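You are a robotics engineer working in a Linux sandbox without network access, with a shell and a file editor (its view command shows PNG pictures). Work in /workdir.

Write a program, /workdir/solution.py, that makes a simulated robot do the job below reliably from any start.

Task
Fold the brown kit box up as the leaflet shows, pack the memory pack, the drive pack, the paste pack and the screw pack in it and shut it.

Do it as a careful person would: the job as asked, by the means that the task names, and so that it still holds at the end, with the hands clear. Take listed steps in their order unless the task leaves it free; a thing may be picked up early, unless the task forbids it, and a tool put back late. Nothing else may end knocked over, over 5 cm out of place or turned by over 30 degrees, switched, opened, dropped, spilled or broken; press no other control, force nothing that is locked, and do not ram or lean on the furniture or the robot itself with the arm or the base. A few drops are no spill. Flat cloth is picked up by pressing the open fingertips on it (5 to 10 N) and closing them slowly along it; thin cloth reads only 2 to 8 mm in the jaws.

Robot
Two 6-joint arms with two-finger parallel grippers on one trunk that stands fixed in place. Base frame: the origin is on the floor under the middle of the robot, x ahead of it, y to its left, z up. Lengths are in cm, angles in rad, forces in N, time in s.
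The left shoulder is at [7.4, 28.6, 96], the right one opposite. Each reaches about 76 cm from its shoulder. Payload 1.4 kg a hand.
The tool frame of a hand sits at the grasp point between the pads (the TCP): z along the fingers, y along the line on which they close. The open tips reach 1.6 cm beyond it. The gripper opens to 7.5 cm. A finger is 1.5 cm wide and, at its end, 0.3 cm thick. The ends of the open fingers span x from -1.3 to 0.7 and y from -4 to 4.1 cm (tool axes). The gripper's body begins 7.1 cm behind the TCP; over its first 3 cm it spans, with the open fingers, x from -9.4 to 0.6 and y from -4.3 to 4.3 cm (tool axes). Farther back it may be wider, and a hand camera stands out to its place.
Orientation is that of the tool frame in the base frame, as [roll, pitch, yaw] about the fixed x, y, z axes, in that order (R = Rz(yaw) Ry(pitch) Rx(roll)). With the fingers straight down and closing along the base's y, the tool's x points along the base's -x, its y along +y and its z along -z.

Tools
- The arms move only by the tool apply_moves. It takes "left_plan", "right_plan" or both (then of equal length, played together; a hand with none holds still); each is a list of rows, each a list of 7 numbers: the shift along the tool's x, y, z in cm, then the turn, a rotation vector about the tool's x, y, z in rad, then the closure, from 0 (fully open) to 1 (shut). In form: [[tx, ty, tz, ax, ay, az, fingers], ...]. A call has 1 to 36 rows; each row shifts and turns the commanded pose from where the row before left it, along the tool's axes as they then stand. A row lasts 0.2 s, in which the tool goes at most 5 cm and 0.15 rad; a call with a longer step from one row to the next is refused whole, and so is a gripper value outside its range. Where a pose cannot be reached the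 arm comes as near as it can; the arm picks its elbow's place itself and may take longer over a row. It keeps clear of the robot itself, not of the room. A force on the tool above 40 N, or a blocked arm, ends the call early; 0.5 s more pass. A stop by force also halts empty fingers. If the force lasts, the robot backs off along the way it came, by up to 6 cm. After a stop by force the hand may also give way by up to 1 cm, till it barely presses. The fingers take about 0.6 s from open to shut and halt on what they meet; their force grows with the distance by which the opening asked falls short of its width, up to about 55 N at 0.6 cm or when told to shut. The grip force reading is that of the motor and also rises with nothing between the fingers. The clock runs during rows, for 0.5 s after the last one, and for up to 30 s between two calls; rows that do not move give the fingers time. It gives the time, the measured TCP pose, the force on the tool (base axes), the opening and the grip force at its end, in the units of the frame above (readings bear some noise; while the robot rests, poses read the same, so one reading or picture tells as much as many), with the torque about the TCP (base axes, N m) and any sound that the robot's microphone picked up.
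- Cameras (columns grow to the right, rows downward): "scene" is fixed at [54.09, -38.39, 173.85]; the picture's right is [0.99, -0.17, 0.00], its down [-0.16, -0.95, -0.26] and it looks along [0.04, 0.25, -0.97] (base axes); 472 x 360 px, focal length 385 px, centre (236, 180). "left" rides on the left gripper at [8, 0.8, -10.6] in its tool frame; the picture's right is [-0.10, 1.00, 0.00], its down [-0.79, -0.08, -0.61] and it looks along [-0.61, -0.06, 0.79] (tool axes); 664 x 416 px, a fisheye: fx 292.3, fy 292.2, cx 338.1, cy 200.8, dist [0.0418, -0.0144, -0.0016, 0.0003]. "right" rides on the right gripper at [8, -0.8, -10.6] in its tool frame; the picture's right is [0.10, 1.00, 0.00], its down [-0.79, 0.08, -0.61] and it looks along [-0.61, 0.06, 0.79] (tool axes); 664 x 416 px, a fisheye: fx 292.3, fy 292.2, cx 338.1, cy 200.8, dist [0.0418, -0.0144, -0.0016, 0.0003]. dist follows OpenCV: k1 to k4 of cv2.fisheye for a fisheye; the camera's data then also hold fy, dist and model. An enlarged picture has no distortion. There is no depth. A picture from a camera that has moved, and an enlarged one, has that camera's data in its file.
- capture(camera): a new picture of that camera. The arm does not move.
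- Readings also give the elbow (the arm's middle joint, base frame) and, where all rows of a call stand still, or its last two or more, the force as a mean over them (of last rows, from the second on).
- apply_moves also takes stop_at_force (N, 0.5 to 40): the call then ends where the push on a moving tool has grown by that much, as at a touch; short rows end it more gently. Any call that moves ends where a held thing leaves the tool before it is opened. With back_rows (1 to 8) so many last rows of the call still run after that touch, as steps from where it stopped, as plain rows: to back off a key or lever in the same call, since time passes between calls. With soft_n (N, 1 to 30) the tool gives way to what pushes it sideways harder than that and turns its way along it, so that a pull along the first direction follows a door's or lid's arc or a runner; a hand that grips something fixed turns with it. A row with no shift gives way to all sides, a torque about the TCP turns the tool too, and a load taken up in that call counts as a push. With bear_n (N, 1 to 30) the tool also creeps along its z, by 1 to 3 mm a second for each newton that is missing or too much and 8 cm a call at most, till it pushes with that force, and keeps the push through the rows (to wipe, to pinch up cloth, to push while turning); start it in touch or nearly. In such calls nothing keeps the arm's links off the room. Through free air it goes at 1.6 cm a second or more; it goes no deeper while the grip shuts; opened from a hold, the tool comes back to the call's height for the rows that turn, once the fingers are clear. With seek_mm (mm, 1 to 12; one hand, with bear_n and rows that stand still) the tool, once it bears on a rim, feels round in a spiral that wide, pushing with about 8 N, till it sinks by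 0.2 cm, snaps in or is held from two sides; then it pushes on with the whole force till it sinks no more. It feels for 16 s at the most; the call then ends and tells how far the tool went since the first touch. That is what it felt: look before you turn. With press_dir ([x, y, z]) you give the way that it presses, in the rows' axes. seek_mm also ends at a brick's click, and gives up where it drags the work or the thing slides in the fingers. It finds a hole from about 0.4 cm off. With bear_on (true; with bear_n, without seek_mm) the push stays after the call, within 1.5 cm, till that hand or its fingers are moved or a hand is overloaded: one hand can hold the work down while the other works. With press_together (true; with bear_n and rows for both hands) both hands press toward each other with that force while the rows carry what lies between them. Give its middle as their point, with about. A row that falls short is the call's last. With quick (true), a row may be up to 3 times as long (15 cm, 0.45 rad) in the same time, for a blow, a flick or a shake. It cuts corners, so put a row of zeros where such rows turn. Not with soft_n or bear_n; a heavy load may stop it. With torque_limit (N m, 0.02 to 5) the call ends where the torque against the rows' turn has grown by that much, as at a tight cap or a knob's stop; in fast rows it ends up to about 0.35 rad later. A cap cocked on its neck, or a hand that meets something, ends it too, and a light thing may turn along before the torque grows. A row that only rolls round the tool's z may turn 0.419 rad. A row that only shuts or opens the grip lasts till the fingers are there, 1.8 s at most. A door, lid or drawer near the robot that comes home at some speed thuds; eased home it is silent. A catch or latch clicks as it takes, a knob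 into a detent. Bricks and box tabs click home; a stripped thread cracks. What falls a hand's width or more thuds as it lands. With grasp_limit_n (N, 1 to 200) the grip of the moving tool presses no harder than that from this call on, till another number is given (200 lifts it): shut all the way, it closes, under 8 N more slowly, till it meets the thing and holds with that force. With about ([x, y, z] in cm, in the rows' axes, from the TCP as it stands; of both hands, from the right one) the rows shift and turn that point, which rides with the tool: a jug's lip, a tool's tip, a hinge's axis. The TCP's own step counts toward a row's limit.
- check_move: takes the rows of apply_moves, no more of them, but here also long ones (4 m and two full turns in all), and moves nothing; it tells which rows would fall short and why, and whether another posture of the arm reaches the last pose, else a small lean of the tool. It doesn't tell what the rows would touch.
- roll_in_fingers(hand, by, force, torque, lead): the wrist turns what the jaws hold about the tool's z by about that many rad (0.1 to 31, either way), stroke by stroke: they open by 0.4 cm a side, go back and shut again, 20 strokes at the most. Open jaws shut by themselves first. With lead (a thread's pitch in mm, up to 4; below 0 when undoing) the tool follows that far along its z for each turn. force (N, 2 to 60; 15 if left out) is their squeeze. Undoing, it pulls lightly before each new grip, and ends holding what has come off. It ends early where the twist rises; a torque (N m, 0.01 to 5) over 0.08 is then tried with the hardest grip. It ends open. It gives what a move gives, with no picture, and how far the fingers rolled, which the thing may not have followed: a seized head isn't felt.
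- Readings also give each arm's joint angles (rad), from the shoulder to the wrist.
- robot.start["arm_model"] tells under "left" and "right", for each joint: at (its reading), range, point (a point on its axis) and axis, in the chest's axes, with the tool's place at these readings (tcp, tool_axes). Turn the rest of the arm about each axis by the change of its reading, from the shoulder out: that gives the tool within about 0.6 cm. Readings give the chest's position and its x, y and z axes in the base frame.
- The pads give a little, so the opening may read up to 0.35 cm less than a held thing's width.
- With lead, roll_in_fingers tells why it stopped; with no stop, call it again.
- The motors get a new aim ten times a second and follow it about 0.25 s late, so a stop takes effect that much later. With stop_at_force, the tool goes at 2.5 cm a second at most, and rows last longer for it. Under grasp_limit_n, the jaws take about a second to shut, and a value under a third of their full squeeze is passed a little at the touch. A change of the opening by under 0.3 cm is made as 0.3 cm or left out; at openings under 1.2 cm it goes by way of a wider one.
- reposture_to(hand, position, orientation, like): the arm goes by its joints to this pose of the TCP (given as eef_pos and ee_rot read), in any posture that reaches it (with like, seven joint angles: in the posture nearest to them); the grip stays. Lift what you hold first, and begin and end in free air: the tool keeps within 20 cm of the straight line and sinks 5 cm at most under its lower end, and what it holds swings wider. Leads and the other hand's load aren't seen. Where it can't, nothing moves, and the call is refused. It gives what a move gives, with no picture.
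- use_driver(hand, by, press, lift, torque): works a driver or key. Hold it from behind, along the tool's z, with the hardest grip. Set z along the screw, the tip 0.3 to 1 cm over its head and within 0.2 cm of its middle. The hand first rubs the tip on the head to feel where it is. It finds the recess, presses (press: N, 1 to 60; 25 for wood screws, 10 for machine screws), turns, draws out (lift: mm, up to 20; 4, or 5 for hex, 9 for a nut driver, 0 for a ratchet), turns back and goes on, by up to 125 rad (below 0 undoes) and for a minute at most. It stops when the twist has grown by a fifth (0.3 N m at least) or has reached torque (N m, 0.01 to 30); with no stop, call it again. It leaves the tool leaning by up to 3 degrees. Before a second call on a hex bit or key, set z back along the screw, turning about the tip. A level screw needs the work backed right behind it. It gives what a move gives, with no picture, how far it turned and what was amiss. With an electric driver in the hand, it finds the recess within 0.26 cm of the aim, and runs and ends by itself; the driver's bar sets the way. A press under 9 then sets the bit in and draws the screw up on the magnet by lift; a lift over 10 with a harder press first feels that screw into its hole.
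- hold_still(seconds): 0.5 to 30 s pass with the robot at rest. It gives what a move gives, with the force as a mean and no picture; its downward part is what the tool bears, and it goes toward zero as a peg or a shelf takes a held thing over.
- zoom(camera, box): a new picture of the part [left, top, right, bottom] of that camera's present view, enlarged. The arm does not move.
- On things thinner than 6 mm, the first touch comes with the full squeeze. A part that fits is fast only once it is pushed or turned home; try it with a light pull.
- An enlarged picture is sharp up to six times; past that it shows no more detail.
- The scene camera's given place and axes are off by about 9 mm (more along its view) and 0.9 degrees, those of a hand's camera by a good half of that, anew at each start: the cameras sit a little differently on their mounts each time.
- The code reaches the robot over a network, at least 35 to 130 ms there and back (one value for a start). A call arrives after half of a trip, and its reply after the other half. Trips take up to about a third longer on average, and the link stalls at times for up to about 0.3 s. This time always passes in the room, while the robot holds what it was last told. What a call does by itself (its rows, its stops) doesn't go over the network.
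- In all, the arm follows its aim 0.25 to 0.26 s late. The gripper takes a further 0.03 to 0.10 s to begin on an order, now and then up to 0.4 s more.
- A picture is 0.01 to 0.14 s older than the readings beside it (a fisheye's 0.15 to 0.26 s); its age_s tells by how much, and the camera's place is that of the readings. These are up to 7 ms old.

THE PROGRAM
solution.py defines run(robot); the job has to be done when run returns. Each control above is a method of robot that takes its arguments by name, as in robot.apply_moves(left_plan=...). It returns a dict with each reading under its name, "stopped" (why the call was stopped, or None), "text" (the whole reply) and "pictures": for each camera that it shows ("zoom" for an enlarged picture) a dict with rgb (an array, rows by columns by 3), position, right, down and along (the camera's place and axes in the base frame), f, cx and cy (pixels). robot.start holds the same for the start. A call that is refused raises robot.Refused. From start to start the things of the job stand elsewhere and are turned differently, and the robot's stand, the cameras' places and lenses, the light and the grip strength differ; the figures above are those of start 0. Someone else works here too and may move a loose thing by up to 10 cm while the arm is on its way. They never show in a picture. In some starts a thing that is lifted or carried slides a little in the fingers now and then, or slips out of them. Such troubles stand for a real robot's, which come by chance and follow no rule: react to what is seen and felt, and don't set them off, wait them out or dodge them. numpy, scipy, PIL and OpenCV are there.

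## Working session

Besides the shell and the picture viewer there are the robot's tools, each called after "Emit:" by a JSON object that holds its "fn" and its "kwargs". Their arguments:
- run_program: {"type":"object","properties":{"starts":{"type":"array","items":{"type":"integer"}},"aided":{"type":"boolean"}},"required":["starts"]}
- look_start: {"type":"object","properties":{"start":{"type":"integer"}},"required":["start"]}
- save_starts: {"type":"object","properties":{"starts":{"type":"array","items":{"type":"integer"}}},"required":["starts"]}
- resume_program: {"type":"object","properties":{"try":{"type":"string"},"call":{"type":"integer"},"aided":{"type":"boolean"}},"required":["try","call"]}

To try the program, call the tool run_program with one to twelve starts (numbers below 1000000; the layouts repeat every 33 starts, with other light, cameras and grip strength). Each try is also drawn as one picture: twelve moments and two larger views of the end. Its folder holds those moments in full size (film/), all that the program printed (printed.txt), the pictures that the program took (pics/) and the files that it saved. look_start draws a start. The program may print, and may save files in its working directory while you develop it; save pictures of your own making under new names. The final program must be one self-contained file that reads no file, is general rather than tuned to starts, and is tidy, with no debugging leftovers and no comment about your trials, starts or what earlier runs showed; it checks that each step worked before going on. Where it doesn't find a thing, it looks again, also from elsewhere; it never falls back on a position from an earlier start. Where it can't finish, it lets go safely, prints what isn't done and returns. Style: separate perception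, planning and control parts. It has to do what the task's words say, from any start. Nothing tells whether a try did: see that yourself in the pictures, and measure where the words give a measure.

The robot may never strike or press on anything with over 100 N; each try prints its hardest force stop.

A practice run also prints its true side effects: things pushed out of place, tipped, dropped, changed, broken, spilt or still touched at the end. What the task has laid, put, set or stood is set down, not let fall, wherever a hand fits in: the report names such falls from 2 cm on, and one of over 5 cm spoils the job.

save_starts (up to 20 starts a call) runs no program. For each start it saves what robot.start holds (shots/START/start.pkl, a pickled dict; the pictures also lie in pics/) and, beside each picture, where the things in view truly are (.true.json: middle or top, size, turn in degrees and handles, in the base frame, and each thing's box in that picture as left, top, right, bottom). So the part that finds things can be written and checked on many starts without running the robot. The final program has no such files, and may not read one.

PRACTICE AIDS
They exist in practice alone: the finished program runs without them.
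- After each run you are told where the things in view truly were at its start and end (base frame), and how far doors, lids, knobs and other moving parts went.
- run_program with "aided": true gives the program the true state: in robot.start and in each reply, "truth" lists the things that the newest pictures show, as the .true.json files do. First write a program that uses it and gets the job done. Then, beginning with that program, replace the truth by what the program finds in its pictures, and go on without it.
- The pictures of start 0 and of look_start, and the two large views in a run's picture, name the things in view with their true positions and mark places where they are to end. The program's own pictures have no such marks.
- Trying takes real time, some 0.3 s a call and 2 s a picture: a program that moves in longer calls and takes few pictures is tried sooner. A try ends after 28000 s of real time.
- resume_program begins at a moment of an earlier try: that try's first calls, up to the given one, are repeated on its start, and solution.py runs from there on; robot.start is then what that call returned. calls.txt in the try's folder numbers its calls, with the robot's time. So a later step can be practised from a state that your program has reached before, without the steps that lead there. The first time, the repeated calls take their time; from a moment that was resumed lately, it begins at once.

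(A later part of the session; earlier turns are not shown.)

```bash
cd /workdir; cat src/10_geometry.py src/20_models.py
```

```text
"""Folds the brown kit box, packs the four packs in it and shuts it.

Parts: geometry, models (arm, hand, box), perception, planning, control, the job.
Lengths are in cm, forces in N; the card's fold angles are in degrees, other angles in rad unless said.
"""
import itertools
from collections import namedtuple

import cv2
import numpy as np
from scipy import ndimage
from scipy.spatial import cKDTree
from scipy.spatial.transform import Rotation

# ======================================================================== geometry

rad = np.radians
UP = np.array([0, 0, 1.0])


def norm(v):
    return np.linalg.norm(v, axis=-1)


def unit(v):
    v = np.asarray(v, float)
    return v / np.maximum(norm(v), 1e-9)[..., None]


def wrap(a):
    return (a + np.pi) % (2 * np.pi) - np.pi


def turn(vec):
    return Rotation.from_rotvec(np.array(vec, float)).as_matrix()


def turn_vec(R):
    return Rotation.from_matrix(np.array(R)).as_rotvec()


def about(axis, angle):
    i, j = (axis + 1) % 3, (axis + 2) % 3
    R = np.zeros(np.shape(angle) + (3, 3))
    R[..., axis, axis] = 1
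    R[..., i, i] = R[..., j, j] = np.cos(angle)
    R[..., j, i] = np.sin(angle)
    R[..., i, j] = -R[..., j, i]
    return R


def rx(angle):
    return about(0, angle)


def ry(angle):
    return about(1, angle)


def rz(angle):
    return about(2, angle)


def pose(p=(0, 0, 0), R=np.eye(3)):
    T = np.zeros(np.broadcast_shapes(np.shape(p)[:-1], np.shape(R)[:-2]) + (4, 4))
    T[..., :3, :3], T[..., :3, 3], T[..., 3, 3] = R, p, 1
    return T


def rotate(R, v):
    """Turns one vector by each rotation."""
    return (R[..., :3, :3] @ np.asarray(v, float)[..., None])[..., 0]


def spot(T, v):
    """Places one point by each pose."""
    return rotate(T, v) + T[..., :3, 3]


def apply(T, points):
    """Places a whole set of points by each pose."""
    return np.asarray(points, float) @ np.swapaxes(T[..., :3, :3], -1, -2) + T[..., None, :3, 3]


def inv(T):
    R = np.swapaxes(T[..., :3, :3], -1, -2)
    return pose(-rotate(R, T[..., :3, 3]), R)


def blend(A, B, s):
    return pose(A[:3, 3] + s * (B[:3, 3] - A[:3, 3]), A[:3, :3] @ turn(s * turn_vec(A[:3, :3].T @ B[:3, :3])))


def gap(A, B):
    """Distance and angle between poses."""
    cos = ((A[..., :3, :3] * B[..., :3, :3]).sum((-1, -2)) - 1) / 2
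    return norm(A[..., :3, 3] - B[..., :3, 3]), np.arccos(np.clip(cos, -1, 1))


def heading(T):
    return np.arctan2(T[..., 1, 0], T[..., 0, 0])


def inside(polygon, points):
    a, b = polygon, np.roll(polygon, -1, 0)
    x, y = points[..., 0, None], points[..., 1, None]
    rise = np.where(a[:, 1] == b[:, 1], 1, b[:, 1] - a[:, 1])
    crossed = ((a[:, 1] > y) != (b[:, 1] > y)) & (x < (b[:, 0] - a[:, 0]) * (y - a[:, 1]) / rise + a[:, 0])
    return crossed.sum(-1) % 2 == 1


def block_distance(outside):
    """Distance to a block from how far a point lies outside it along each axis; below zero inside."""
    return norm(np.maximum(outside, 0)) + np.minimum(outside.max(-1), 0)


# ======================================================================== models: the arm

SIDES = ("left", "right")
OTHER = {"left": "right", "right": "left"}
MIRROR = {"left": -1, "right": 1}
UPPER, FORE, FORE_BEND = 26.4, np.hypot(24.5, 6.0), np.arctan2(6.0, 24.5)
WRIST, HAND, HAND_SIDE, SHOULDER_OUT = 7.4, 16.63, 4.4, 2.0
TOOL_AXES = np.array([[0, 0, 1.0], [0, 1, 0], [-1, 0, 0]])
Q_LOW = np.array([-2.583, -1.536, 0.035, -1.536, 0.035, -2.059])
Q_HIGH = np.array([3.019, 2.059, 3.054, 1.536, 3.107, 2.059])
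STIFFNESS = np.array([80, 80, 80, 10, 10, 10.0])
FRICTION = np.array([0.0048, 0.015, 0.008, 0.007, 0.007, 0.0078])
SAG = np.array([0, 0.001, 0.0015, 0.0045, 0.002, 0])
PLAY = np.array([0.003, 0.001, 0, 0, 0.001, 0])
CARRIED = np.triu(np.ones((6, 6)))[:, 1:] * [1.4, 1.0, 0.47, 0.4, 0.7]
BODY_FRONT = 17.0


def arm_base(side):
    return np.array([6.0, -30.0 * MIRROR[side], 96.0])


def arm_chain(side, q):
    """Joint points, joint axes and tool pose at the joint angles q."""
    m = MIRROR[side]
    R1 = rz(m * q[..., 0])
    R3 = R1 @ ry(q[..., 1] + q[..., 2] - np.pi / 2)
    R4 = R3 @ ry(q[..., 3])
    R6 = R4 @ rz(-m * (q[..., 4] - np.pi / 2)) @ rx(m * q[..., 5])
    shoulder = arm_base(side) + R1[..., 0] * SHOULDER_OUT
    elbow = shoulder + (R1 @ ry(q[..., 1]))[..., 2] * UPPER
    pitch = elbow + R3 @ [24.5, 0, 6.0]
    wrist = pitch + R4[..., 0] * WRIST
    tool = pose(wrist + R6 @ [HAND, 0, -HAND_SIDE], R6 @ TOOL_AXES)
    points = np.stack([0 * shoulder + arm_base(side), shoulder, elbow, pitch, wrist, wrist], -2)
    axes = np.stack([m * R1[..., 2], R1[..., 1], R1[..., 1], R1[..., 1], -m * R4[..., 2], m * R6[..., 0]], -2)
    return points, axes, tool


def forward(side, q):
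    return arm_chain(side, q)[2]


def inverse(side, T):
    """Joint angles for tool poses, and how much farther the arm could stretch."""
    m = MIRROR[side]
    X, Y, Z = T[..., :3, 0], T[..., :3, 1], T[..., :3, 2]
    w = T[..., :3, 3] - HAND * Z - HAND_SIDE * X - arm_base(side)
    yaw = np.arctan2(w[..., 1], w[..., 0])
    c, s = np.cos(yaw), np.sin(yaw)
    pitch = wrap(np.arctan2(-Z[..., 2], c * Z[..., 0] + s * Z[..., 1]) - 1.2) + 1.2
    x, y, z = (c * v[..., 1] - s * v[..., 0] for v in (X, Y, Z))
    r = np.hypot(w[..., 0], w[..., 1]) - SHOULDER_OUT - WRIST * np.cos(pitch)
    h = w[..., 2] + WRIST * np.sin(pitch)
    d = np.hypot(r, h)
    bend = np.arccos(np.clip((d * d - UPPER ** 2 - FORE ** 2) / (2 * UPPER * FORE), -1, 1))
    q2 = np.arctan2(r, h) - np.arctan2(FORE * np.sin(bend), UPPER + FORE * np.cos(bend))
    q3 = bend + FORE_BEND
    q5 = np.pi / 2 - m * np.arcsin(np.clip(z, -1, 1))
    return np.stack([m * yaw, q2, q3, pitch + np.pi / 2 - q2 - q3, q5, m * np.arctan2(x, y)], -1), UPPER + FORE - d


def weight_torques(side, q):
    points, axes, T = arm_chain(side, q)
    wrist, along = points[..., 4:5, :], T[..., None, :3, 2]
    centres = np.concatenate([(points[..., 1:4, :] + points[..., 2:5, :]) / 2, wrist + 2 * along, wrist + 8 * along], -2)
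    lever = CARRIED @ centres - CARRIED.sum(1)[:, None] * points
    return 0.0981 * (axes[..., 1] * lever[..., 0] - axes[..., 0] * lever[..., 1])


def levers(side, q, at):
    """Joint torque, in N m, for each newton exerted at a point of the tool."""
    points, axes, T = arm_chain(side, q)
    return np.cross(axes, spot(T, at)[..., None, :] - points) / 100


def lead(side, q, way):
    """How far the soft joints must be told to go beyond q to exert the way's force."""
    return (levers(side, q, way.at) * way.force[..., None, :]).sum(-1) / STIFFNESS


class ArmModel:
    """An arm with its errors: six joint zeros, the base's shift, and the camera's shift and turn on its mount."""

    def __init__(self, side):
        self.side = side
        self.errors = np.zeros(15)

    def solve(self, T):
        q, stretch = inverse(self.side, pose(-self.errors[6:9]) @ T)
        return q - self.errors[:6] - SAG * weight_torques(self.side, q), stretch

    def joints_for(self, T):
        return self.solve(T)[0]

    def pose_at(self, q, errors=None):
        errors = self.errors if errors is None else errors
        return pose(errors[6:9]) @ forward(self.side, q + errors[:6] + SAG * weight_torques(self.side, q))


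# ======================================================================== models: the hand

OPEN, TIP = 7.5, 1.6
HAND_BLOCKS = np.array([[[-9.4, -4.4, -8.3], [0.6, 4.4, -5.9]],
                        [[-7.3, -2.9, -19.5], [-1.5, 2.9, -8.3]],
                        [[-9.7, -2.0, -10.5], [-7.0, 2.0, -8.3]],
                        [[-1.5, -0.8, -13.2], [7.5, 0.8, -11.8]],
                        [[7.3, -2.0, -13.0], [9.7, 2.0, -10.4]]])
BLADE_Z = [-5.9, -5.2, -3.7, -1.7, 0.3, TIP]
BLADE_BACK = [-9.2, -9.2, -5.7, -3.5, -1.6, -0.4]
BLADE_THICK = [2.3, 2.3, 1.6, 1.0, 0.6, 0.25]
# Rows of x, y, z and the finger (-1, 0 or 1) that the point rides on; for the balls also a radius.
HAND_CORNERS = np.array(
    [[b[i, 0], b[j, 1], b[k, 2], 0] for b in HAND_BLOCKS for i in (0, 1) for j in (0, 1) for k in (0, 1)]
    + [[x, f * thick, z, f] for z, back, thick in zip(BLADE_Z[:-1], BLADE_BACK, BLADE_THICK)
       for x in (back, 0.55) for f in (-1, 1)])
HAND_BALLS = np.array(
    [[x, f * y, z, f, r] for f in (-1, 1) for x, y, z, r in (
        (-0.1, 0.2, 1.0, 0.7), (-0.9, 0.4, -0.6, 1.4), (-1.8, 0.6, -2.8, 2.3),
        (-1.1, 1.1, -5.2, 2.0), (-4.5, 1.1, -4.8, 2.1), (-7.8, 1.1, -5.6, 1.9))]
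    + [[x, y, -7.1, 0, 2.2] for x in (-7.9, -4.4, -0.9) for y in (-2.9, 0, 2.9)]
    + [[-4.4, 0, z, 0, 3.3] for z in (-10.5, -13.5)] + [[x, 0, -12.5, 0, 1.5] for x in (0.5, 3, 5.5)]
    + [[-8.3, 0, -9.4, 0, 2.4], [8.5, 0, -11.7, 0, 2.6]])
LINK_SHARES = np.array([np.eye(6)[a] * (1 - s) + np.eye(6)[a - 1] * s
                        for a, count in ((4, 3), (3, 7), (2, 4)) for s in np.arange(count) / count])
BALL_RADII = np.r_[HAND_BALLS[:, 4], [4.4] * 3, [4.8] * 7, [5.2] * 4]
KEY_BALLS = [2, 8, 12, 14, 18, 20, 21, 24, 27, 28, 30, 32, 34]


def on_hand(rows, width):
    """Tool-frame places of the hand's points at this opening."""
    return rows[:, :3] + np.asarray(width, float)[..., None, None] * rows[:, 3:4] * [0, 0.5, 0]


def hand_clearance(tool, width, points, blades=True):
    """Rough distance from each point to the hand at each pose; below zero inside it."""
    p = apply(inv(tool), points)
    best = np.min([block_distance(np.maximum(low - p, p - high)) for low, high in HAND_BLOCKS], 0)
    if blades:
        x, y, z = p[..., 0], np.abs(p[..., 1]) - np.asarray(width)[..., None] / 2, p[..., 2]
        outside = np.stack([np.maximum(x - 0.5, 0.72 * (np.interp(z, BLADE_Z, BLADE_BACK) - x)),
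                            np.maximum(-y, y - np.interp(z, BLADE_Z, BLADE_THICK)),
                            np.maximum(z - TIP, BLADE_Z[0] - z)], -1)
        best = np.minimum(best, block_distance(outside))
    return best


# ======================================================================== models: the box

TABLE, CARD = 74.0, 0.28
Panel = namedtuple("Panel", "parent hinge out outline")
Panel.__doc__ = "A panel of the flat blank: a point of its crease, the way out from the crease, and its outline."


def make_panels():
    """The blank in the box frame: u to the right, v toward the lid, the origin under the floor's middle."""
    def both(half):
        return np.array(half + [(-u, v) for u, v in half[::-1]])

    panels = {
        "floor": Panel(None, None, None, both([(9.15, -6.16), (9.15, 6.16)])),
        "front": Panel("floor", (0, -6.16), (0, -1), both([(9.3, -11.1), (9.3, -6.7), (9.15, -6.16)])),
        "top": Panel("front", (0, -10.96), (0, -1), both([(8.87, -11.64), (8.87, -10.96)])),
        "inner": Panel("top", (0, -11.64), (0, -1), both(
            [(3.2, -16.31), (3.45, -16.6), (6.6, -16.6), (6.85, -16.31), (8.57, -16.31), (8.85, -11.64)])),
        "back": Panel("floor", (0, 6.16), (0, 1), both([(9.15, 6.16), (9.15, 10.95)])),
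        "lid": Panel("back", (0, 10.95), (0, 1), both([(8.76, 10.95), (8.76, 22.24)])),
        "flap": Panel("lid", (0, 22.24), (0, 1), both([(8.18, 22.24), (7.0, 26.14)]))}
    for s, end in ((-1, "L"), (1, "R")):
        def this(outline):
            return np.array(outline)[::s] * [s, 1]

        panels["side" + end] = Panel("floor", (s * 9.15, 0), (s, 0), this(
            [(9.15, -5.85), (13.93, -5.85), (13.93, 5.85), (9.15, 5.85)]))
        panels["ear" + end] = Panel("side" + end, (s * 11.6, -5.82), (0, -1), this(
            [(9.42, -11.88), (12.7, -11.88), (13.72, -9.85), (13.72, -5.82), (9.42, -5.82)]))
        panels["heel" + end] = Panel("side" + end, (s * 11.6, 5.82), (0, 1), this(
            [(9.42, 5.82), (13.7, 5.82), (13.7, 9.32), (12.7, 11.28), (9.42, 11.28)]))
        panels["wing" + end] = Panel("lid", (s * 8.76, 17.9), (s, 0), this(
            [(8.76, 11.5), (9.4, 11.65), (10.15, 12.13), (11.0, 13.0), (11.85, 14.3), (12.65, 15.9),
             (12.65, 19.95), (8.76, 21.54)]))
    return panels


PANELS = make_panels()
NAMES = list(PANELS)
HINGES = NAMES[1:]


def crease(name):
    """The crease's frame on the flat blank: x out along the panel, y along the crease, z up."""
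    panel = PANELS[name]
    return pose([*panel.hinge, 0], rz(np.arctan2(panel.out[1], panel.out[0])))


CREASES = {name: (crease(name), inv(crease(name))) for name in HINGES}


def frames(angles):
    """For each panel, the pose that takes its points of the flat blank (z = 0 mid-card) to the box frame.

    The angle of the "floor" is how far it is tipped up about the back wall's crease.
    """
    to, back = CREASES["back"]
    F = {"floor": pose([0, 0, CARD / 2]) @ to @ pose(R=ry(rad(angles.get("floor", 0)))) @ back}
    for name in HINGES:
        to, back = CREASES[name]
        F[name] = F[PANELS[name].parent] @ to @ pose(R=ry(-rad(angles.get(name, 0)))) @ back
    return F


def family(name):
    return [name] + [member for child in HINGES if PANELS[child].parent == name for member in family(child)]


def panel_points(name):
    outline = PANELS[name].outline
    rim = [np.linspace(a, b, int(np.ceil(norm(b - a) / 0.7)), endpoint=False)
           for a, b in zip(outline, np.roll(outline, -1, 0))]
    low, high = outline.min(0), outline.max(0)
    grid = np.mgrid[low[0] + 0.7:high[0]:1.4, low[1] + 0.6:high[1]:1.4].reshape(2, -1).T
    flat = np.vstack(rim + [grid[inside(outline, grid)]])
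    return np.c_[flat, np.zeros(len(flat))]


PANEL_POINTS = {name: panel_points(name) for name in NAMES}


def card_points(angles, names=NAMES):
    F = frames(angles)
    return np.vstack([apply(F[name], PANEL_POINTS[name]) for name in names])


def standing(angles, skip=()):
    """Points of the card that stand above the table, in the box frame."""
    points = card_points(angles, [name for name in NAMES if name not in skip])
    return points[points[:, 2] > 0.55]
```

```bash
cd /workdir; cat src/40_planning.py src/45_strokes.py
```

```text
# ======================================================================== planning: room for the arms

Way = namedtuple("Way", "pose width force at", defaults=(OPEN, np.zeros(3), np.array([0, 0, TIP])))
Way.__doc__ = "A stop on a hand's way: pose, opening, the force to exert and its point in the tool frame."


def stacked(ways):
    """One Way of arrays from a list of stops, which become its last index."""
    return Way(*(np.stack(part, np.ndim(ways[0].width)) for part in zip(*ways)))


def picked(ways, index):
    return Way(*(part[index] for part in ways))


def placed(T, way):
    return way._replace(pose=T @ way.pose, force=rotate(T, way.force))


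def shifted(way, shift):
    return way._replace(pose=pose(shift) @ way.pose)


def unloaded(way):
    return way._replace(force=0 * way.force)


def touch(R, at, place, width, force=(0, 0, 0)):
    """The stop at which the tool's point `at` lies on `place`."""
    T = pose(np.asarray(place, float) - rotate(R, at), R)
    zero = np.zeros(T.shape[:-2] + (3,))
    return Way(T, zero[..., 0] + width, zero + force, zero + at)


def pointing(pitch=90, bearing=0, roll=0):
    """Fingers `pitch` degrees below the level toward `bearing`; at roll 0 the camera is underneath."""
    return rz(rad(bearing)) @ ry(rad(pitch)) @ TOOL_AXES @ rz(rad(roll))


def joint_slack(q):
    return np.minimum(np.minimum(q - Q_LOW, Q_HIGH - q).min(-1), 2.95 - q[..., 2])


def body_slack(side, q, width):
    corners = apply(forward(side, q), on_hand(HAND_CORNERS, width))
    return np.where(np.abs(corners[..., 1]) < 47, corners[..., 0], 99).min(-1) - BODY_FRONT


def slack(arm, way):
    """Least margin, about in rad, of the joints to their ends and of the hand to the robot's body."""
    q, stretch = arm.solve(way.pose)
    told = q + lead(arm.side, q, way)
    return np.min([0.15 * stretch, joint_slack(q), joint_slack(told), 0.3 * (told[..., 2] - FORE_BEND),
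                   0.08 + 0.1 * body_slack(arm.side, q, way.width), 0.08 + 0.1 * body_slack(arm.side, told, way.width),
                   0.08 + 4 * (0.25 - np.abs(told - q).max(-1))], 0)


def balls(arm, q, width):
    """Centres of the balls that cover the whole arm."""
    points, _, T = arm_chain(arm.side, q + arm.errors[:6])
    return np.concatenate([apply(T, on_hand(HAND_BALLS, width)), LINK_SHARES @ points], -2) + arm.errors[6:9]


def stop_balls(arm, way):
    """The balls where the arm stands at these stops and where it is told to go."""
    q = arm.joints_for(way.pose)
    return np.stack([balls(arm, q, way.width), balls(arm, q + lead(arm.side, q, way), way.width)], -3)


def apart(a, b, chosen=slice(None)):
    """The least distance of each posture of one arm from all the postures of the other."""
    radii = BALL_RADII[chosen].astype(np.float32)
    a, b = a[..., chosen, :].astype(np.float32), b[..., chosen, :].astype(np.float32).reshape(-1, 3)
    squares = (a * a).sum(-1)[..., None] + (b * b).sum(-1) - 2 * (a.reshape(-1, 3) @ b.T).reshape(*a.shape[:-1], len(b))
    return ((np.sqrt(np.maximum(squares, 0)) - np.resize(radii, len(b))).min(-1) - radii).min(-1)


class Room:
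    """Where the box is, how it is folded, and what else the hands have to keep clear of."""

    def __init__(self):
        self.box = None
        self.angles = dict.fromkeys(HINGES, 0.0)
        self.things = np.zeros((0, 3))

    def card(self):
        return np.zeros((0, 3)) if self.box is None else apply(self.box, standing(self.angles))

    def margin(self, arm, q, width):
        """How far the arm keeps from the table and from things that are no part of the job."""
        T = arm.pose_at(q)
        least = apply(T, on_hand(HAND_CORNERS, width))[..., 2].min(-1) - TABLE + 0.5
        centres = balls(arm, q, width)
        low, high = centres.reshape(-1, 3).min(0) - 7, centres.reshape(-1, 3).max(0) + 7
        near = self.things[((self.things > low) & (self.things < high)).all(1)]
        if len(near):
            squares = (centres * centres).sum(-1)[..., None] + (near * near).sum(-1) - 2 * centres @ near.T
            least = np.minimum(least, (np.sqrt(np.maximum(squares.min(-1), 0)) - BALL_RADII).min(-1))
        return least


def card_margin(way, card):
    return hand_clearance(way.pose, way.width, card).min(-1, initial=9)


def park_way(side, width=OPEN):
    return touch(pointing(80, -20 * MIRROR[side]), [0, 0, TIP], [30, -38 * MIRROR[side], TABLE + 19], width)


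def find_route(arm, other, room, start, goal, width, load=None):
    """Joint angles through which the arm gets from start to goal without touching anything, or None."""
    card = room.card()
    rival = np.vstack([balls(other, other.q, other.width)[None], stop_balls(other, other.goal)])
    ends = arm.pose_at(np.array([start, goal]))
    wanted = np.array([0.15, 1.0, 2.5, 1.5, 1.5, 2.0, 1.5])

    def margins(q):
        T = arm.pose_at(q)
        tips = apply(T, [[0, -width / 2, TIP], [0, width / 2, TIP]])[..., 2].min(-1) - TABLE
        near = card_margin(Way(T, width), card)
        if load is not None and len(card):
            near = np.minimum(near, norm(apply(T, load)[:, :, None] - card).min((1, 2)))
        return T, np.stack([joint_slack(q) + 0.1, body_slack(arm.side, q, width), tips, near,
                            room.margin(arm, q, width), apart(balls(arm, q, width), rival),
                            10 * (q[:, 2] - FORE_BEND - 0.1)], -1)

    at_ends = margins(np.array([start, goal]))[1]

    def free(*stops):
        q = np.vstack([np.linspace(a, b, int(np.abs(b - a) @ [50, 50, 40, 25, 20, 10] / 2.5) + 3)
                       for a, b in zip(stops, stops[1:])])
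        for part in np.array_split(q, len(q) // 24 + 1):
            T, have = margins(part)
            far, angle = gap(T[:, None], ends)
            need = np.minimum(wanted, (at_ends + wanted * ((far + 8 * angle) / 12 - 0.15)[..., None]).min(1))
            if (have < need).any():
                return False
        return True

    def exits(q, T):
        found = [[q]]
        for shift in (4 * UP, -5 * T[:3, 2], 9 * UP, -11 * T[:3, 2], 6 * UP - 6 * T[:3, 2]):
            out, stretch = arm.solve(pose(np.outer([0.5, 1], shift)) @ T)
            if stretch.min() > 0 and free(q, *out):
                found.append([q, *out])
        return found

    if free(start, goal):
        return [goal]
    outs, ins = exits(start, ends[0]), exits(goal, ends[1])
    for out, into in sorted(itertools.product(outs, ins), key=lambda pair: len(pair[0]) + len(pair[1])):
        if free(out[-1], into[-1]):
            return out[1:] + into[::-1]
    return grow_route(arm.side, outs, ins, free)


def grow_route(side, outs, ins, free):
    """Grows two trees of free joint moves until they meet, then cuts the corners."""
    random = np.random.default_rng(0)
    trees, weights = [outs, ins], np.array([5, 5, 4, 2.5, 2, 1])
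    for count in range(500):
        R = pointing(random.uniform(35, 100), random.uniform(-60, 60), random.uniform(-100, 100))
        place = [random.uniform(24, 55), MIRROR[side] * random.uniform(-50, 15), TABLE + random.uniform(8, 32)]
        target, stretch = inverse(side, pose(place, R))
        if stretch < 0 or joint_slack(target) < 0.05:
            continue
        here, there = trees[count % 2], trees[1 - count % 2]
        branch = min(here, key=lambda b: norm((b[-1] - target) * weights))
        step = branch[-1] + (target - branch[-1]) * min(1, 2.5 / norm((branch[-1] - target) * weights))
        if not free(branch[-1], step):
            continue
        here.append(branch + [step])
        for meet in sorted(there, key=lambda b: norm((b[-1] - step) * weights))[:2]:
            if free(step, meet[-1]):
                path = (here[-1] + meet[::-1])[::-1 if count % 2 else 1]
                for i in range(len(path) - 2, 0, -1):
                    if free(path[i - 1], path[i + 1]):
                        del path[i]
                return path[1:]
    return None


# ======================================================================== planning: strokes on the box

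Strokes = namedtuple("Strokes", "cost parts")
Strokes.__doc__ = "Many ways to do a step at once: their costs, and named lists of stops in the box frame."
Plan = namedtuple("Plan", "cost side parts hold pressed")

CREASE_MOMENT, WORN_MOMENT = 1.2, 0.85
REACH = {"side": 4.78, "wing": 3.89, "flap": 3.9, "front": 10.15, "floor": 22.47}
SPAN = {"side": 11.7, "wing": 10.0, "flap": 16.4, "front": 18.3, "floor": 21.0}
PLACES = {"side": (0, -2, 2, -4, 4), "wing": (0,), "flap": (0, -3, 3, -5, 5), "front": (0, -1.8, 1.8),
          "floor": (0, -1.8, 1.8)}
TURNS = np.array([(90, 0, roll) for roll in range(0, 360, 15)] + list(
    itertools.product((80, 68, 56, 45, 35), range(0, 360, 30), range(0, 360, 30))))


def finger_rings(finger):
    """Corners of three sections through the shut fingers (0) or through one of the open ones (-1, 1)."""
    def across(thick):
        return finger * np.array([OPEN / 2, OPEN / 2 + thick]) if finger else (-thick, thick)

    return [[[x, y, z] for y in across(np.interp(z, BLADE_Z, BLADE_THICK))
             for x in (0.42, np.interp(z, BLADE_Z, BLADE_BACK))] for z in (TIP, 0.3, -1.0)]


FINGER_RINGS = np.array([finger_rings(finger) for finger in (0, 1, -1)])


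def kind(name):
    return name.rstrip("LR")


def overfold(rest):
    """How far a crease has to be bent to spring back to this angle."""
    return float(np.interp(rest, [0, 7, 25, 46, 92, 99], [10, 25, 53, 83, 163, 180]))


def section(x, z):
    return np.stack(np.broadcast_arrays(x, 0.0, z), -1)


class Stick:
    """The shut fingers, or one open finger's pad, at many turns and places along a crease, seen along it."""

    def __init__(self, frame, places):
        turned = pointing(*TURNS.T)
        along, finger, turn_index = (a.ravel() for a in np.meshgrid(places, (0, 1, -1), range(len(turned))))
        self.frames = frame @ pose(np.outer(along, [0, 1, 0]))
        self.R = frame[:3, :3].T @ turned[turn_index]
        self.cost = 0.05 * np.abs(along) + 1 + turned[turn_index, 2, 2]
        self.width, self.corners = OPEN * np.abs(finger), FINGER_RINGS[finger, 0]
        self.friction = np.where(finger, 0.6, 0.35)
        rings = np.einsum("cij,crkj->crki", self.R, FINGER_RINGS[finger])
        rise = rings[:, 1:].reshape(len(along), -1, 3) - rotate(self.R, self.foremost([-1, 0, -0.3]))[:, None]
        self.ramp = np.arctan2(rise[..., 0], rise[..., 2]).min(1)
        pad = finger[:, None] * self.R[:, :, 1]
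        self.keep((finger == 0) | ((pad[:, 0] > 0) & (np.abs(pad[:, 1]) < 0.52) & (pad[:, 2] < 0.02)))

    def keep(self, chosen):
        for name, value in vars(self).items():
            setattr(self, name, value[chosen])

    def foremost(self, direction):
        reach = self.corners @ (np.asarray(direction, float) @ self.R)[..., None]
        return self.corners[np.arange(len(reach)), reach[..., 0].argmax(1)]

    def against(self, reach, moment, angle, depth):
        """Pushes on a flap at this angle, with the tip `depth` past its edge."""
        a = rad(angle)
        out, ahead = section(np.cos(a), np.sin(a)), section(-np.sin(a), np.cos(a))
        on_edge = a + self.ramp < np.pi / 2
        slope = np.where(on_edge, np.pi / 2 - self.ramp, a)
        place = CARD / 2 * (UP - ahead) + reach * out - depth[:, None] * section(np.cos(slope), np.sin(slope))
        push = moment / np.where(on_edge, reach, reach - depth)
        along = push / np.tan(np.clip(a + self.ramp + self.friction, 0.2, np.pi / 2))
        at = self.foremost(ahead - 0.3 * out if angle > 90 else [-1, 0, -0.3])
        return placed(self.frames, touch(self.R, at, place, self.width, np.outer(push, ahead) - np.outer(along, out)))


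def hinge_frame(angles, name):
    """A crease's frame on the underside of the card; the floor's is the back wall's crease, seen from there."""
    if name == "floor":
        return crease("back") @ pose(R=rz(np.pi))
    return frames(angles)[PANELS[name].parent] @ pose(-CARD / 2 * UP) @ crease(name)


def astride(frame, places):
    """Makes stops for jaws that close across a crease; they lean in toward it, and tilt along it."""
    along, face, tilt = np.array(list(itertools.product(places, (1, -1), rad([0, -10, 10, -20, 20, -30, 30])))).T
    upright = rx(tilt) @ rz(face * np.pi / 2) @ rx(np.pi)
    moved = frame @ pose(np.outer(along, [0, 1, 0]))

    def stop(x, z, lean=0.0, push=(0, 0), width=OPEN, finger=1, out=0.0):
        at = np.c_[-0.4 * np.sign(upright[:, 2, 0].round(3)), finger * face * (width / 2 + out), TIP + 0 * face]
        return placed(moved, touch(ry(-rad(lean)) @ upright, at, [x, 0, z], width, section(*push)))

    return 0.05 * np.abs(along) + (tilt / 0.4) ** 2, stop


def prise_strokes(name, angles, goal):
    """A finger stands on the table, bears with its pad on a flat panel's edge and takes it up by friction."""
    reach = REACH[kind(name)]
    lift = CREASE_MOMENT * SPAN[kind(name)] / reach
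    grip = 2 + 1.8 * lift
    cost, stop = astride(hinge_frame(angles, name), PLACES[kind(name)])

    def arc(angle, force=1.0, out=0.0):
        c, s = np.cos(rad(angle)), np.sin(rad(angle))
        return stop(reach * c + out, reach * s, max(-4.5, angle - 9), force * np.array([-grip * c - lift * s, lift * c - grip * s]))

    return Strokes(cost, {
        "near": [stop(reach + 1, 1.3, -4.5), stop(reach + 0.9, 0.3, -4.5)],
        "touch": [stop(reach + 0.9, 0, -4.5, (0, -4))],
        "load": [stop(reach, 0, -4.5, (-grip - 0.8, -2.5)), stop(reach, 0, -4.5, (-grip, -1))],
        "prise": [arc(a) for a in (4, *np.linspace(10, goal, 4))],
        "away": [arc(goal, 0), stop(reach + 1, reach * np.sin(rad(goal)))]})


def sweep_strokes(name, angles, goal, places, scoop):
    """The shut fingers get behind a panel's raised edge and sweep it round its crease.

    To scoop, they wait like a ramp under the panel, which the other hand then presses down on them.
    """
    start = 25 if scoop else angles[name]
    reach, moment = REACH[kind(name)], (WORN_MOMENT if start > 30 or name == "floor" else CREASE_MOMENT) * SPAN[kind(name)]
    stick = Stick(hinge_frame(angles, name), places)
    stick.keep(stick.ramp > (0.5 if scoop else -0.15 - rad(start) / 2))
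    edge = spot(stick.frames, [reach * np.cos(rad(start)), 0, reach * np.sin(rad(start))])[:, 2]
    depth = np.clip(edge - 0.4, 0.3, 0.7 + 0.12 * reach)

    def back(way, by, up=0.0):
        return shifted(unloaded(way), rotate(stick.frames, [by, 0, 0]) + up * UP)

    first = stick.against(reach, moment, start, depth)
    arc = [stick.against(reach, moment, a, depth) for a in np.linspace(start, goal, int((goal - start) / 15) + 2)]
    if scoop:
        parts = {"under": [back(first, 4, 1), back(first, 0)], "over": arc}
    else:
        parts = {"near": [back(first, 1.1, 3), back(first, 1.1)], "over": arc}
    if goal > 120:
        parts["away"] = [back(arc[-1], 0.5, reach)]
    else:
        parts["away"] = [back(arc[-1], 0.8 * reach), back(arc[-1], 0.8 * reach + 1, 3)]
    return Strokes(stick.cost + 0.15 * norm(first.force), parts)


HOLD_SPOTS = {"floor": list(itertools.product((-6, -3, 0, 3, 6), (-3.5, 0, 3.5))),
              "back": list(itertools.product((-7, -4, -2, 0, 2, 4, 7), (8.6,))),
              "lid": list(itertools.product((-7, -3.5, 0, 3.5, 7), (12.5, 15, 18)))}


def fingertip(R):
    """The corner of the shut fingers' end that comes down first."""
    return np.array([0.4, 0.25, TIP]) * np.where([True, True, False], -np.tanh(8 * R[..., 2, :]), 1)


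def thinned(order, count):
    """The first few of a ranking, and ever fewer of the rest."""
    return order[np.unique(np.geomspace(1, len(order), count).round().astype(int)) - 1] if len(order) > count else order


def reachable(side, poses):
    q, stretch = inverse(side, poses)
    return np.minimum(joint_slack(q) + 0.03, stretch) > 0


class Step:
    """A step's strokes, and the ways in which the other hand could hold the blank down meanwhile."""

    def __init__(self, room, strokes, moving, swing, held, pressed=None):
        self.room, self.held = room, held
        self.pressed = pressed or room.angles
        self.names = [name for name, part in strokes.parts.items() for _ in part]
        ways = stacked([way for part in strokes.parts.values() for way in part])
        clear = apply(ways.pose, on_hand(HAND_CORNERS, ways.width))[..., 2].min((1, 2)) > 0.3
        self.ways, self.cost = picked(ways, clear), strokes.cost[clear]
        self.keys = np.linspace(0, len(self.names) - 1, 4).round().astype(int)
        self.still, self.checked = standing(self.pressed, skip=moving), {}
        if held:
            self.spots = np.array([[*at, CARD] for at in HOLD_SPOTS[held]])
            R = np.tile(pointing(*TURNS[TURNS[:, 0] > 40].T), (len(self.spots), 1, 1))
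            which = np.repeat(np.arange(len(self.spots)), len(R) // len(self.spots))
            holds = touch(R, fingertip(R), self.spots[which], 0, -UP)
            card = np.vstack([standing({**self.pressed, **change}) for change in [{}, *swing]])
            free = cKDTree(card).query(apply(holds.pose, on_hand(HAND_BALLS, 0)), distance_upper_bound=5)[0]
            clear = (free - HAND_BALLS[:, 4]).min(1) > 0.4
            clear &= apply(holds.pose, on_hand(HAND_CORNERS, 0))[..., 2].min(1) > 0.6
            self.holds, self.which = picked(holds, clear), which[clear]

    def presses(self, ways):
        """How hard a hold at each spot has to press to keep the blank from sliding, turning or tipping."""
        points, forces = spot(ways.pose, ways.at), ways.force
        twist = np.cross(points - self.spots[:, None], forces)[..., 2]
        need = (np.hypot(norm(forces[:, :2]), twist / 10) / 0.45 + np.maximum(forces[:, 2], 0)).max(1)
        outline = PANELS[self.held].outline
        for axis, sign in itertools.product((0,) if self.held == "back" else (0, 1), (1, -1)):
            edge = (sign * outline[:, axis]).min()
            tipping = (forces[:, 2] * (sign * points[:, axis] - edge) - sign * forces[:, axis] * points[:, 2]).max()
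            need = np.maximum(need, 1.3 * (tipping - 8) / (sign * self.spots[:, axis] - edge))
        return np.maximum(need, 7)

    def fits(self, i):
        if i not in self.checked:
            self.checked[i] = card_margin(picked(self.ways, i), self.still).min() > 0.25
        return self.checked[i]

    def workers(self, arm, box):
        """Numbers and costs of some strokes that this arm can do."""
        found = np.flatnonzero(reachable(arm.side, box @ self.ways.pose[:, self.keys]).all(1))
        least = slack(arm, placed(box, picked(self.ways, np.ix_(found, self.keys)))).min(1)
        cost = self.cost[found] + 6 * np.maximum(0, 0.25 - least)
        best = thinned(np.flatnonzero(least > 0.07)[np.argsort(cost[least > 0.07])], 60)
        good = slack(arm, placed(box, picked(self.ways, found[best]))).min(1) > 0.07
        return found[best[good]], cost[best[good]]

    def pairs(self, arm, helper, box, strokes, costs):
        """Costs of these strokes, each with the hold that suits it best."""
        found = np.flatnonzero(reachable(helper.side, box @ self.holds.pose))
        holds = placed(box, picked(self.holds, found))
        q = helper.joints_for(holds.pose)
        ease = slack(helper, holds._replace(force=10 * holds.force))
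        cost = 1 + holds.pose[:, 2, 2] + 4 * np.maximum(0, 0.3 - ease)
        best = thinned(np.flatnonzero(ease > 0.07)[np.argsort(cost[ease > 0.07])], 900)
        if not len(best):
            return []
        most = np.minimum(22, 0.245 / np.abs(lead(helper.side, q[best], picked(holds, best))).max(1))
        own = balls(helper, q[best], np.zeros(len(best)))
        options = []
        for i, stroke_cost in zip(strokes, costs):
            press = self.presses(picked(self.ways, i))[self.which[found[best]]]
            able = np.flatnonzero(press < most)
            rival = stop_balls(arm, placed(box, picked(self.ways, (i, self.keys))))[:, 1]
            distance = apart(own[able], rival, KEY_BALLS)
            total = stroke_cost + cost[best[able]] + press[able] / 10 + 0.3 * np.maximum(0, 5 - distance)
            for k in np.flatnonzero(distance > 1.5)[np.argsort(total[distance > 1.5])][:3]:
                hold = picked(holds, best[able[k]])
                options.append((total[k], arm, i, hold._replace(force=press[able[k]] * hold.force)))
        return options

    def plan(self, rig, box):
        """The best way to do the step with the box at this pose, or None."""
        options = []
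        for side in SIDES:
            strokes, costs = self.workers(rig[side], box)
            if not self.held:
                options += [(cost, rig[side], i, None) for i, cost in zip(strokes, costs)]
            elif len(strokes):
                options += self.pairs(rig[side], rig[OTHER[side]], box, strokes, costs)
        for cost, arm, i, hold in sorted(options, key=lambda option: option[0]):
            own, helper = placed(box, picked(self.ways, i)), rig[OTHER[arm.side]]
            if not self.fits(i) or self.room.margin(arm, arm.joints_for(own.pose), own.width).min() < 0.6:
                continue
            if hold and (slack(helper, hold) < 0.07 or self.room.margin(helper, helper.joints_for(hold.pose), 0.0) < 1
                         or apart(stop_balls(helper, hold), stop_balls(arm, own)).min() < 1):
                continue
            parts = {name: [] for name in self.names}
            for k, name in enumerate(self.names):
                parts[name].append(picked(own, k))
            return Plan(cost, arm.side, parts, hold and self.pressing(box, hold), self.pressed)
        return None

    def pressing(self, box, hold):
        """The stops on which the holding hand comes down on its panel."""
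        level = spot(inv(box) @ hold.pose, hold.at)
        raised = rotate(box, spot(frames(self.room.angles)[self.held], level - CARD / 2 * UP) - level)
        return [shifted(unloaded(hold), raised + 2 * UP), shifted(unloaded(hold), raised), unloaded(hold), hold]


def tipped(angles):
    """Pressing the raised back wall or lid flat tips the floor up."""
    return {**angles, "floor": angles["back"] - 2, "back": angles["back"] - 2}


def prise_step(room, name, goal):
    strokes = prise_strokes(name, room.angles, goal)
    if name == "floor":
        return Step(room, strokes, family("front"), [{"floor": goal, "back": goal}], "back")
    return Step(room, strokes, family(name), [{name: goal}], "floor")


def sweep_step(room, name, goal):
    if name == "floor":
        swing = [{"floor": a, "back": a} for a in (goal / 2, goal)]
        pressed = tipped(room.angles)
        return Step(room, sweep_strokes(name, pressed, goal, PLACES[name], False), family("front"), swing, "back", pressed)
    flat, places, held = room.angles[name] < 20, PLACES[kind(name)], PANELS[name].parent
    if kind(name) == "side" and flat:
        places, held = np.array([0, 1.5, 3]) * PANELS[name].out[0], "back"
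    pressed = room.angles if held == "floor" else tipped(room.angles)
    strokes = sweep_strokes(name, pressed, goal, places, scoop=held == "lid" and flat)
    return Step(room, strokes, family(name), [{name: a} for a in np.linspace(pressed[name], goal, 4)], held, pressed)
```

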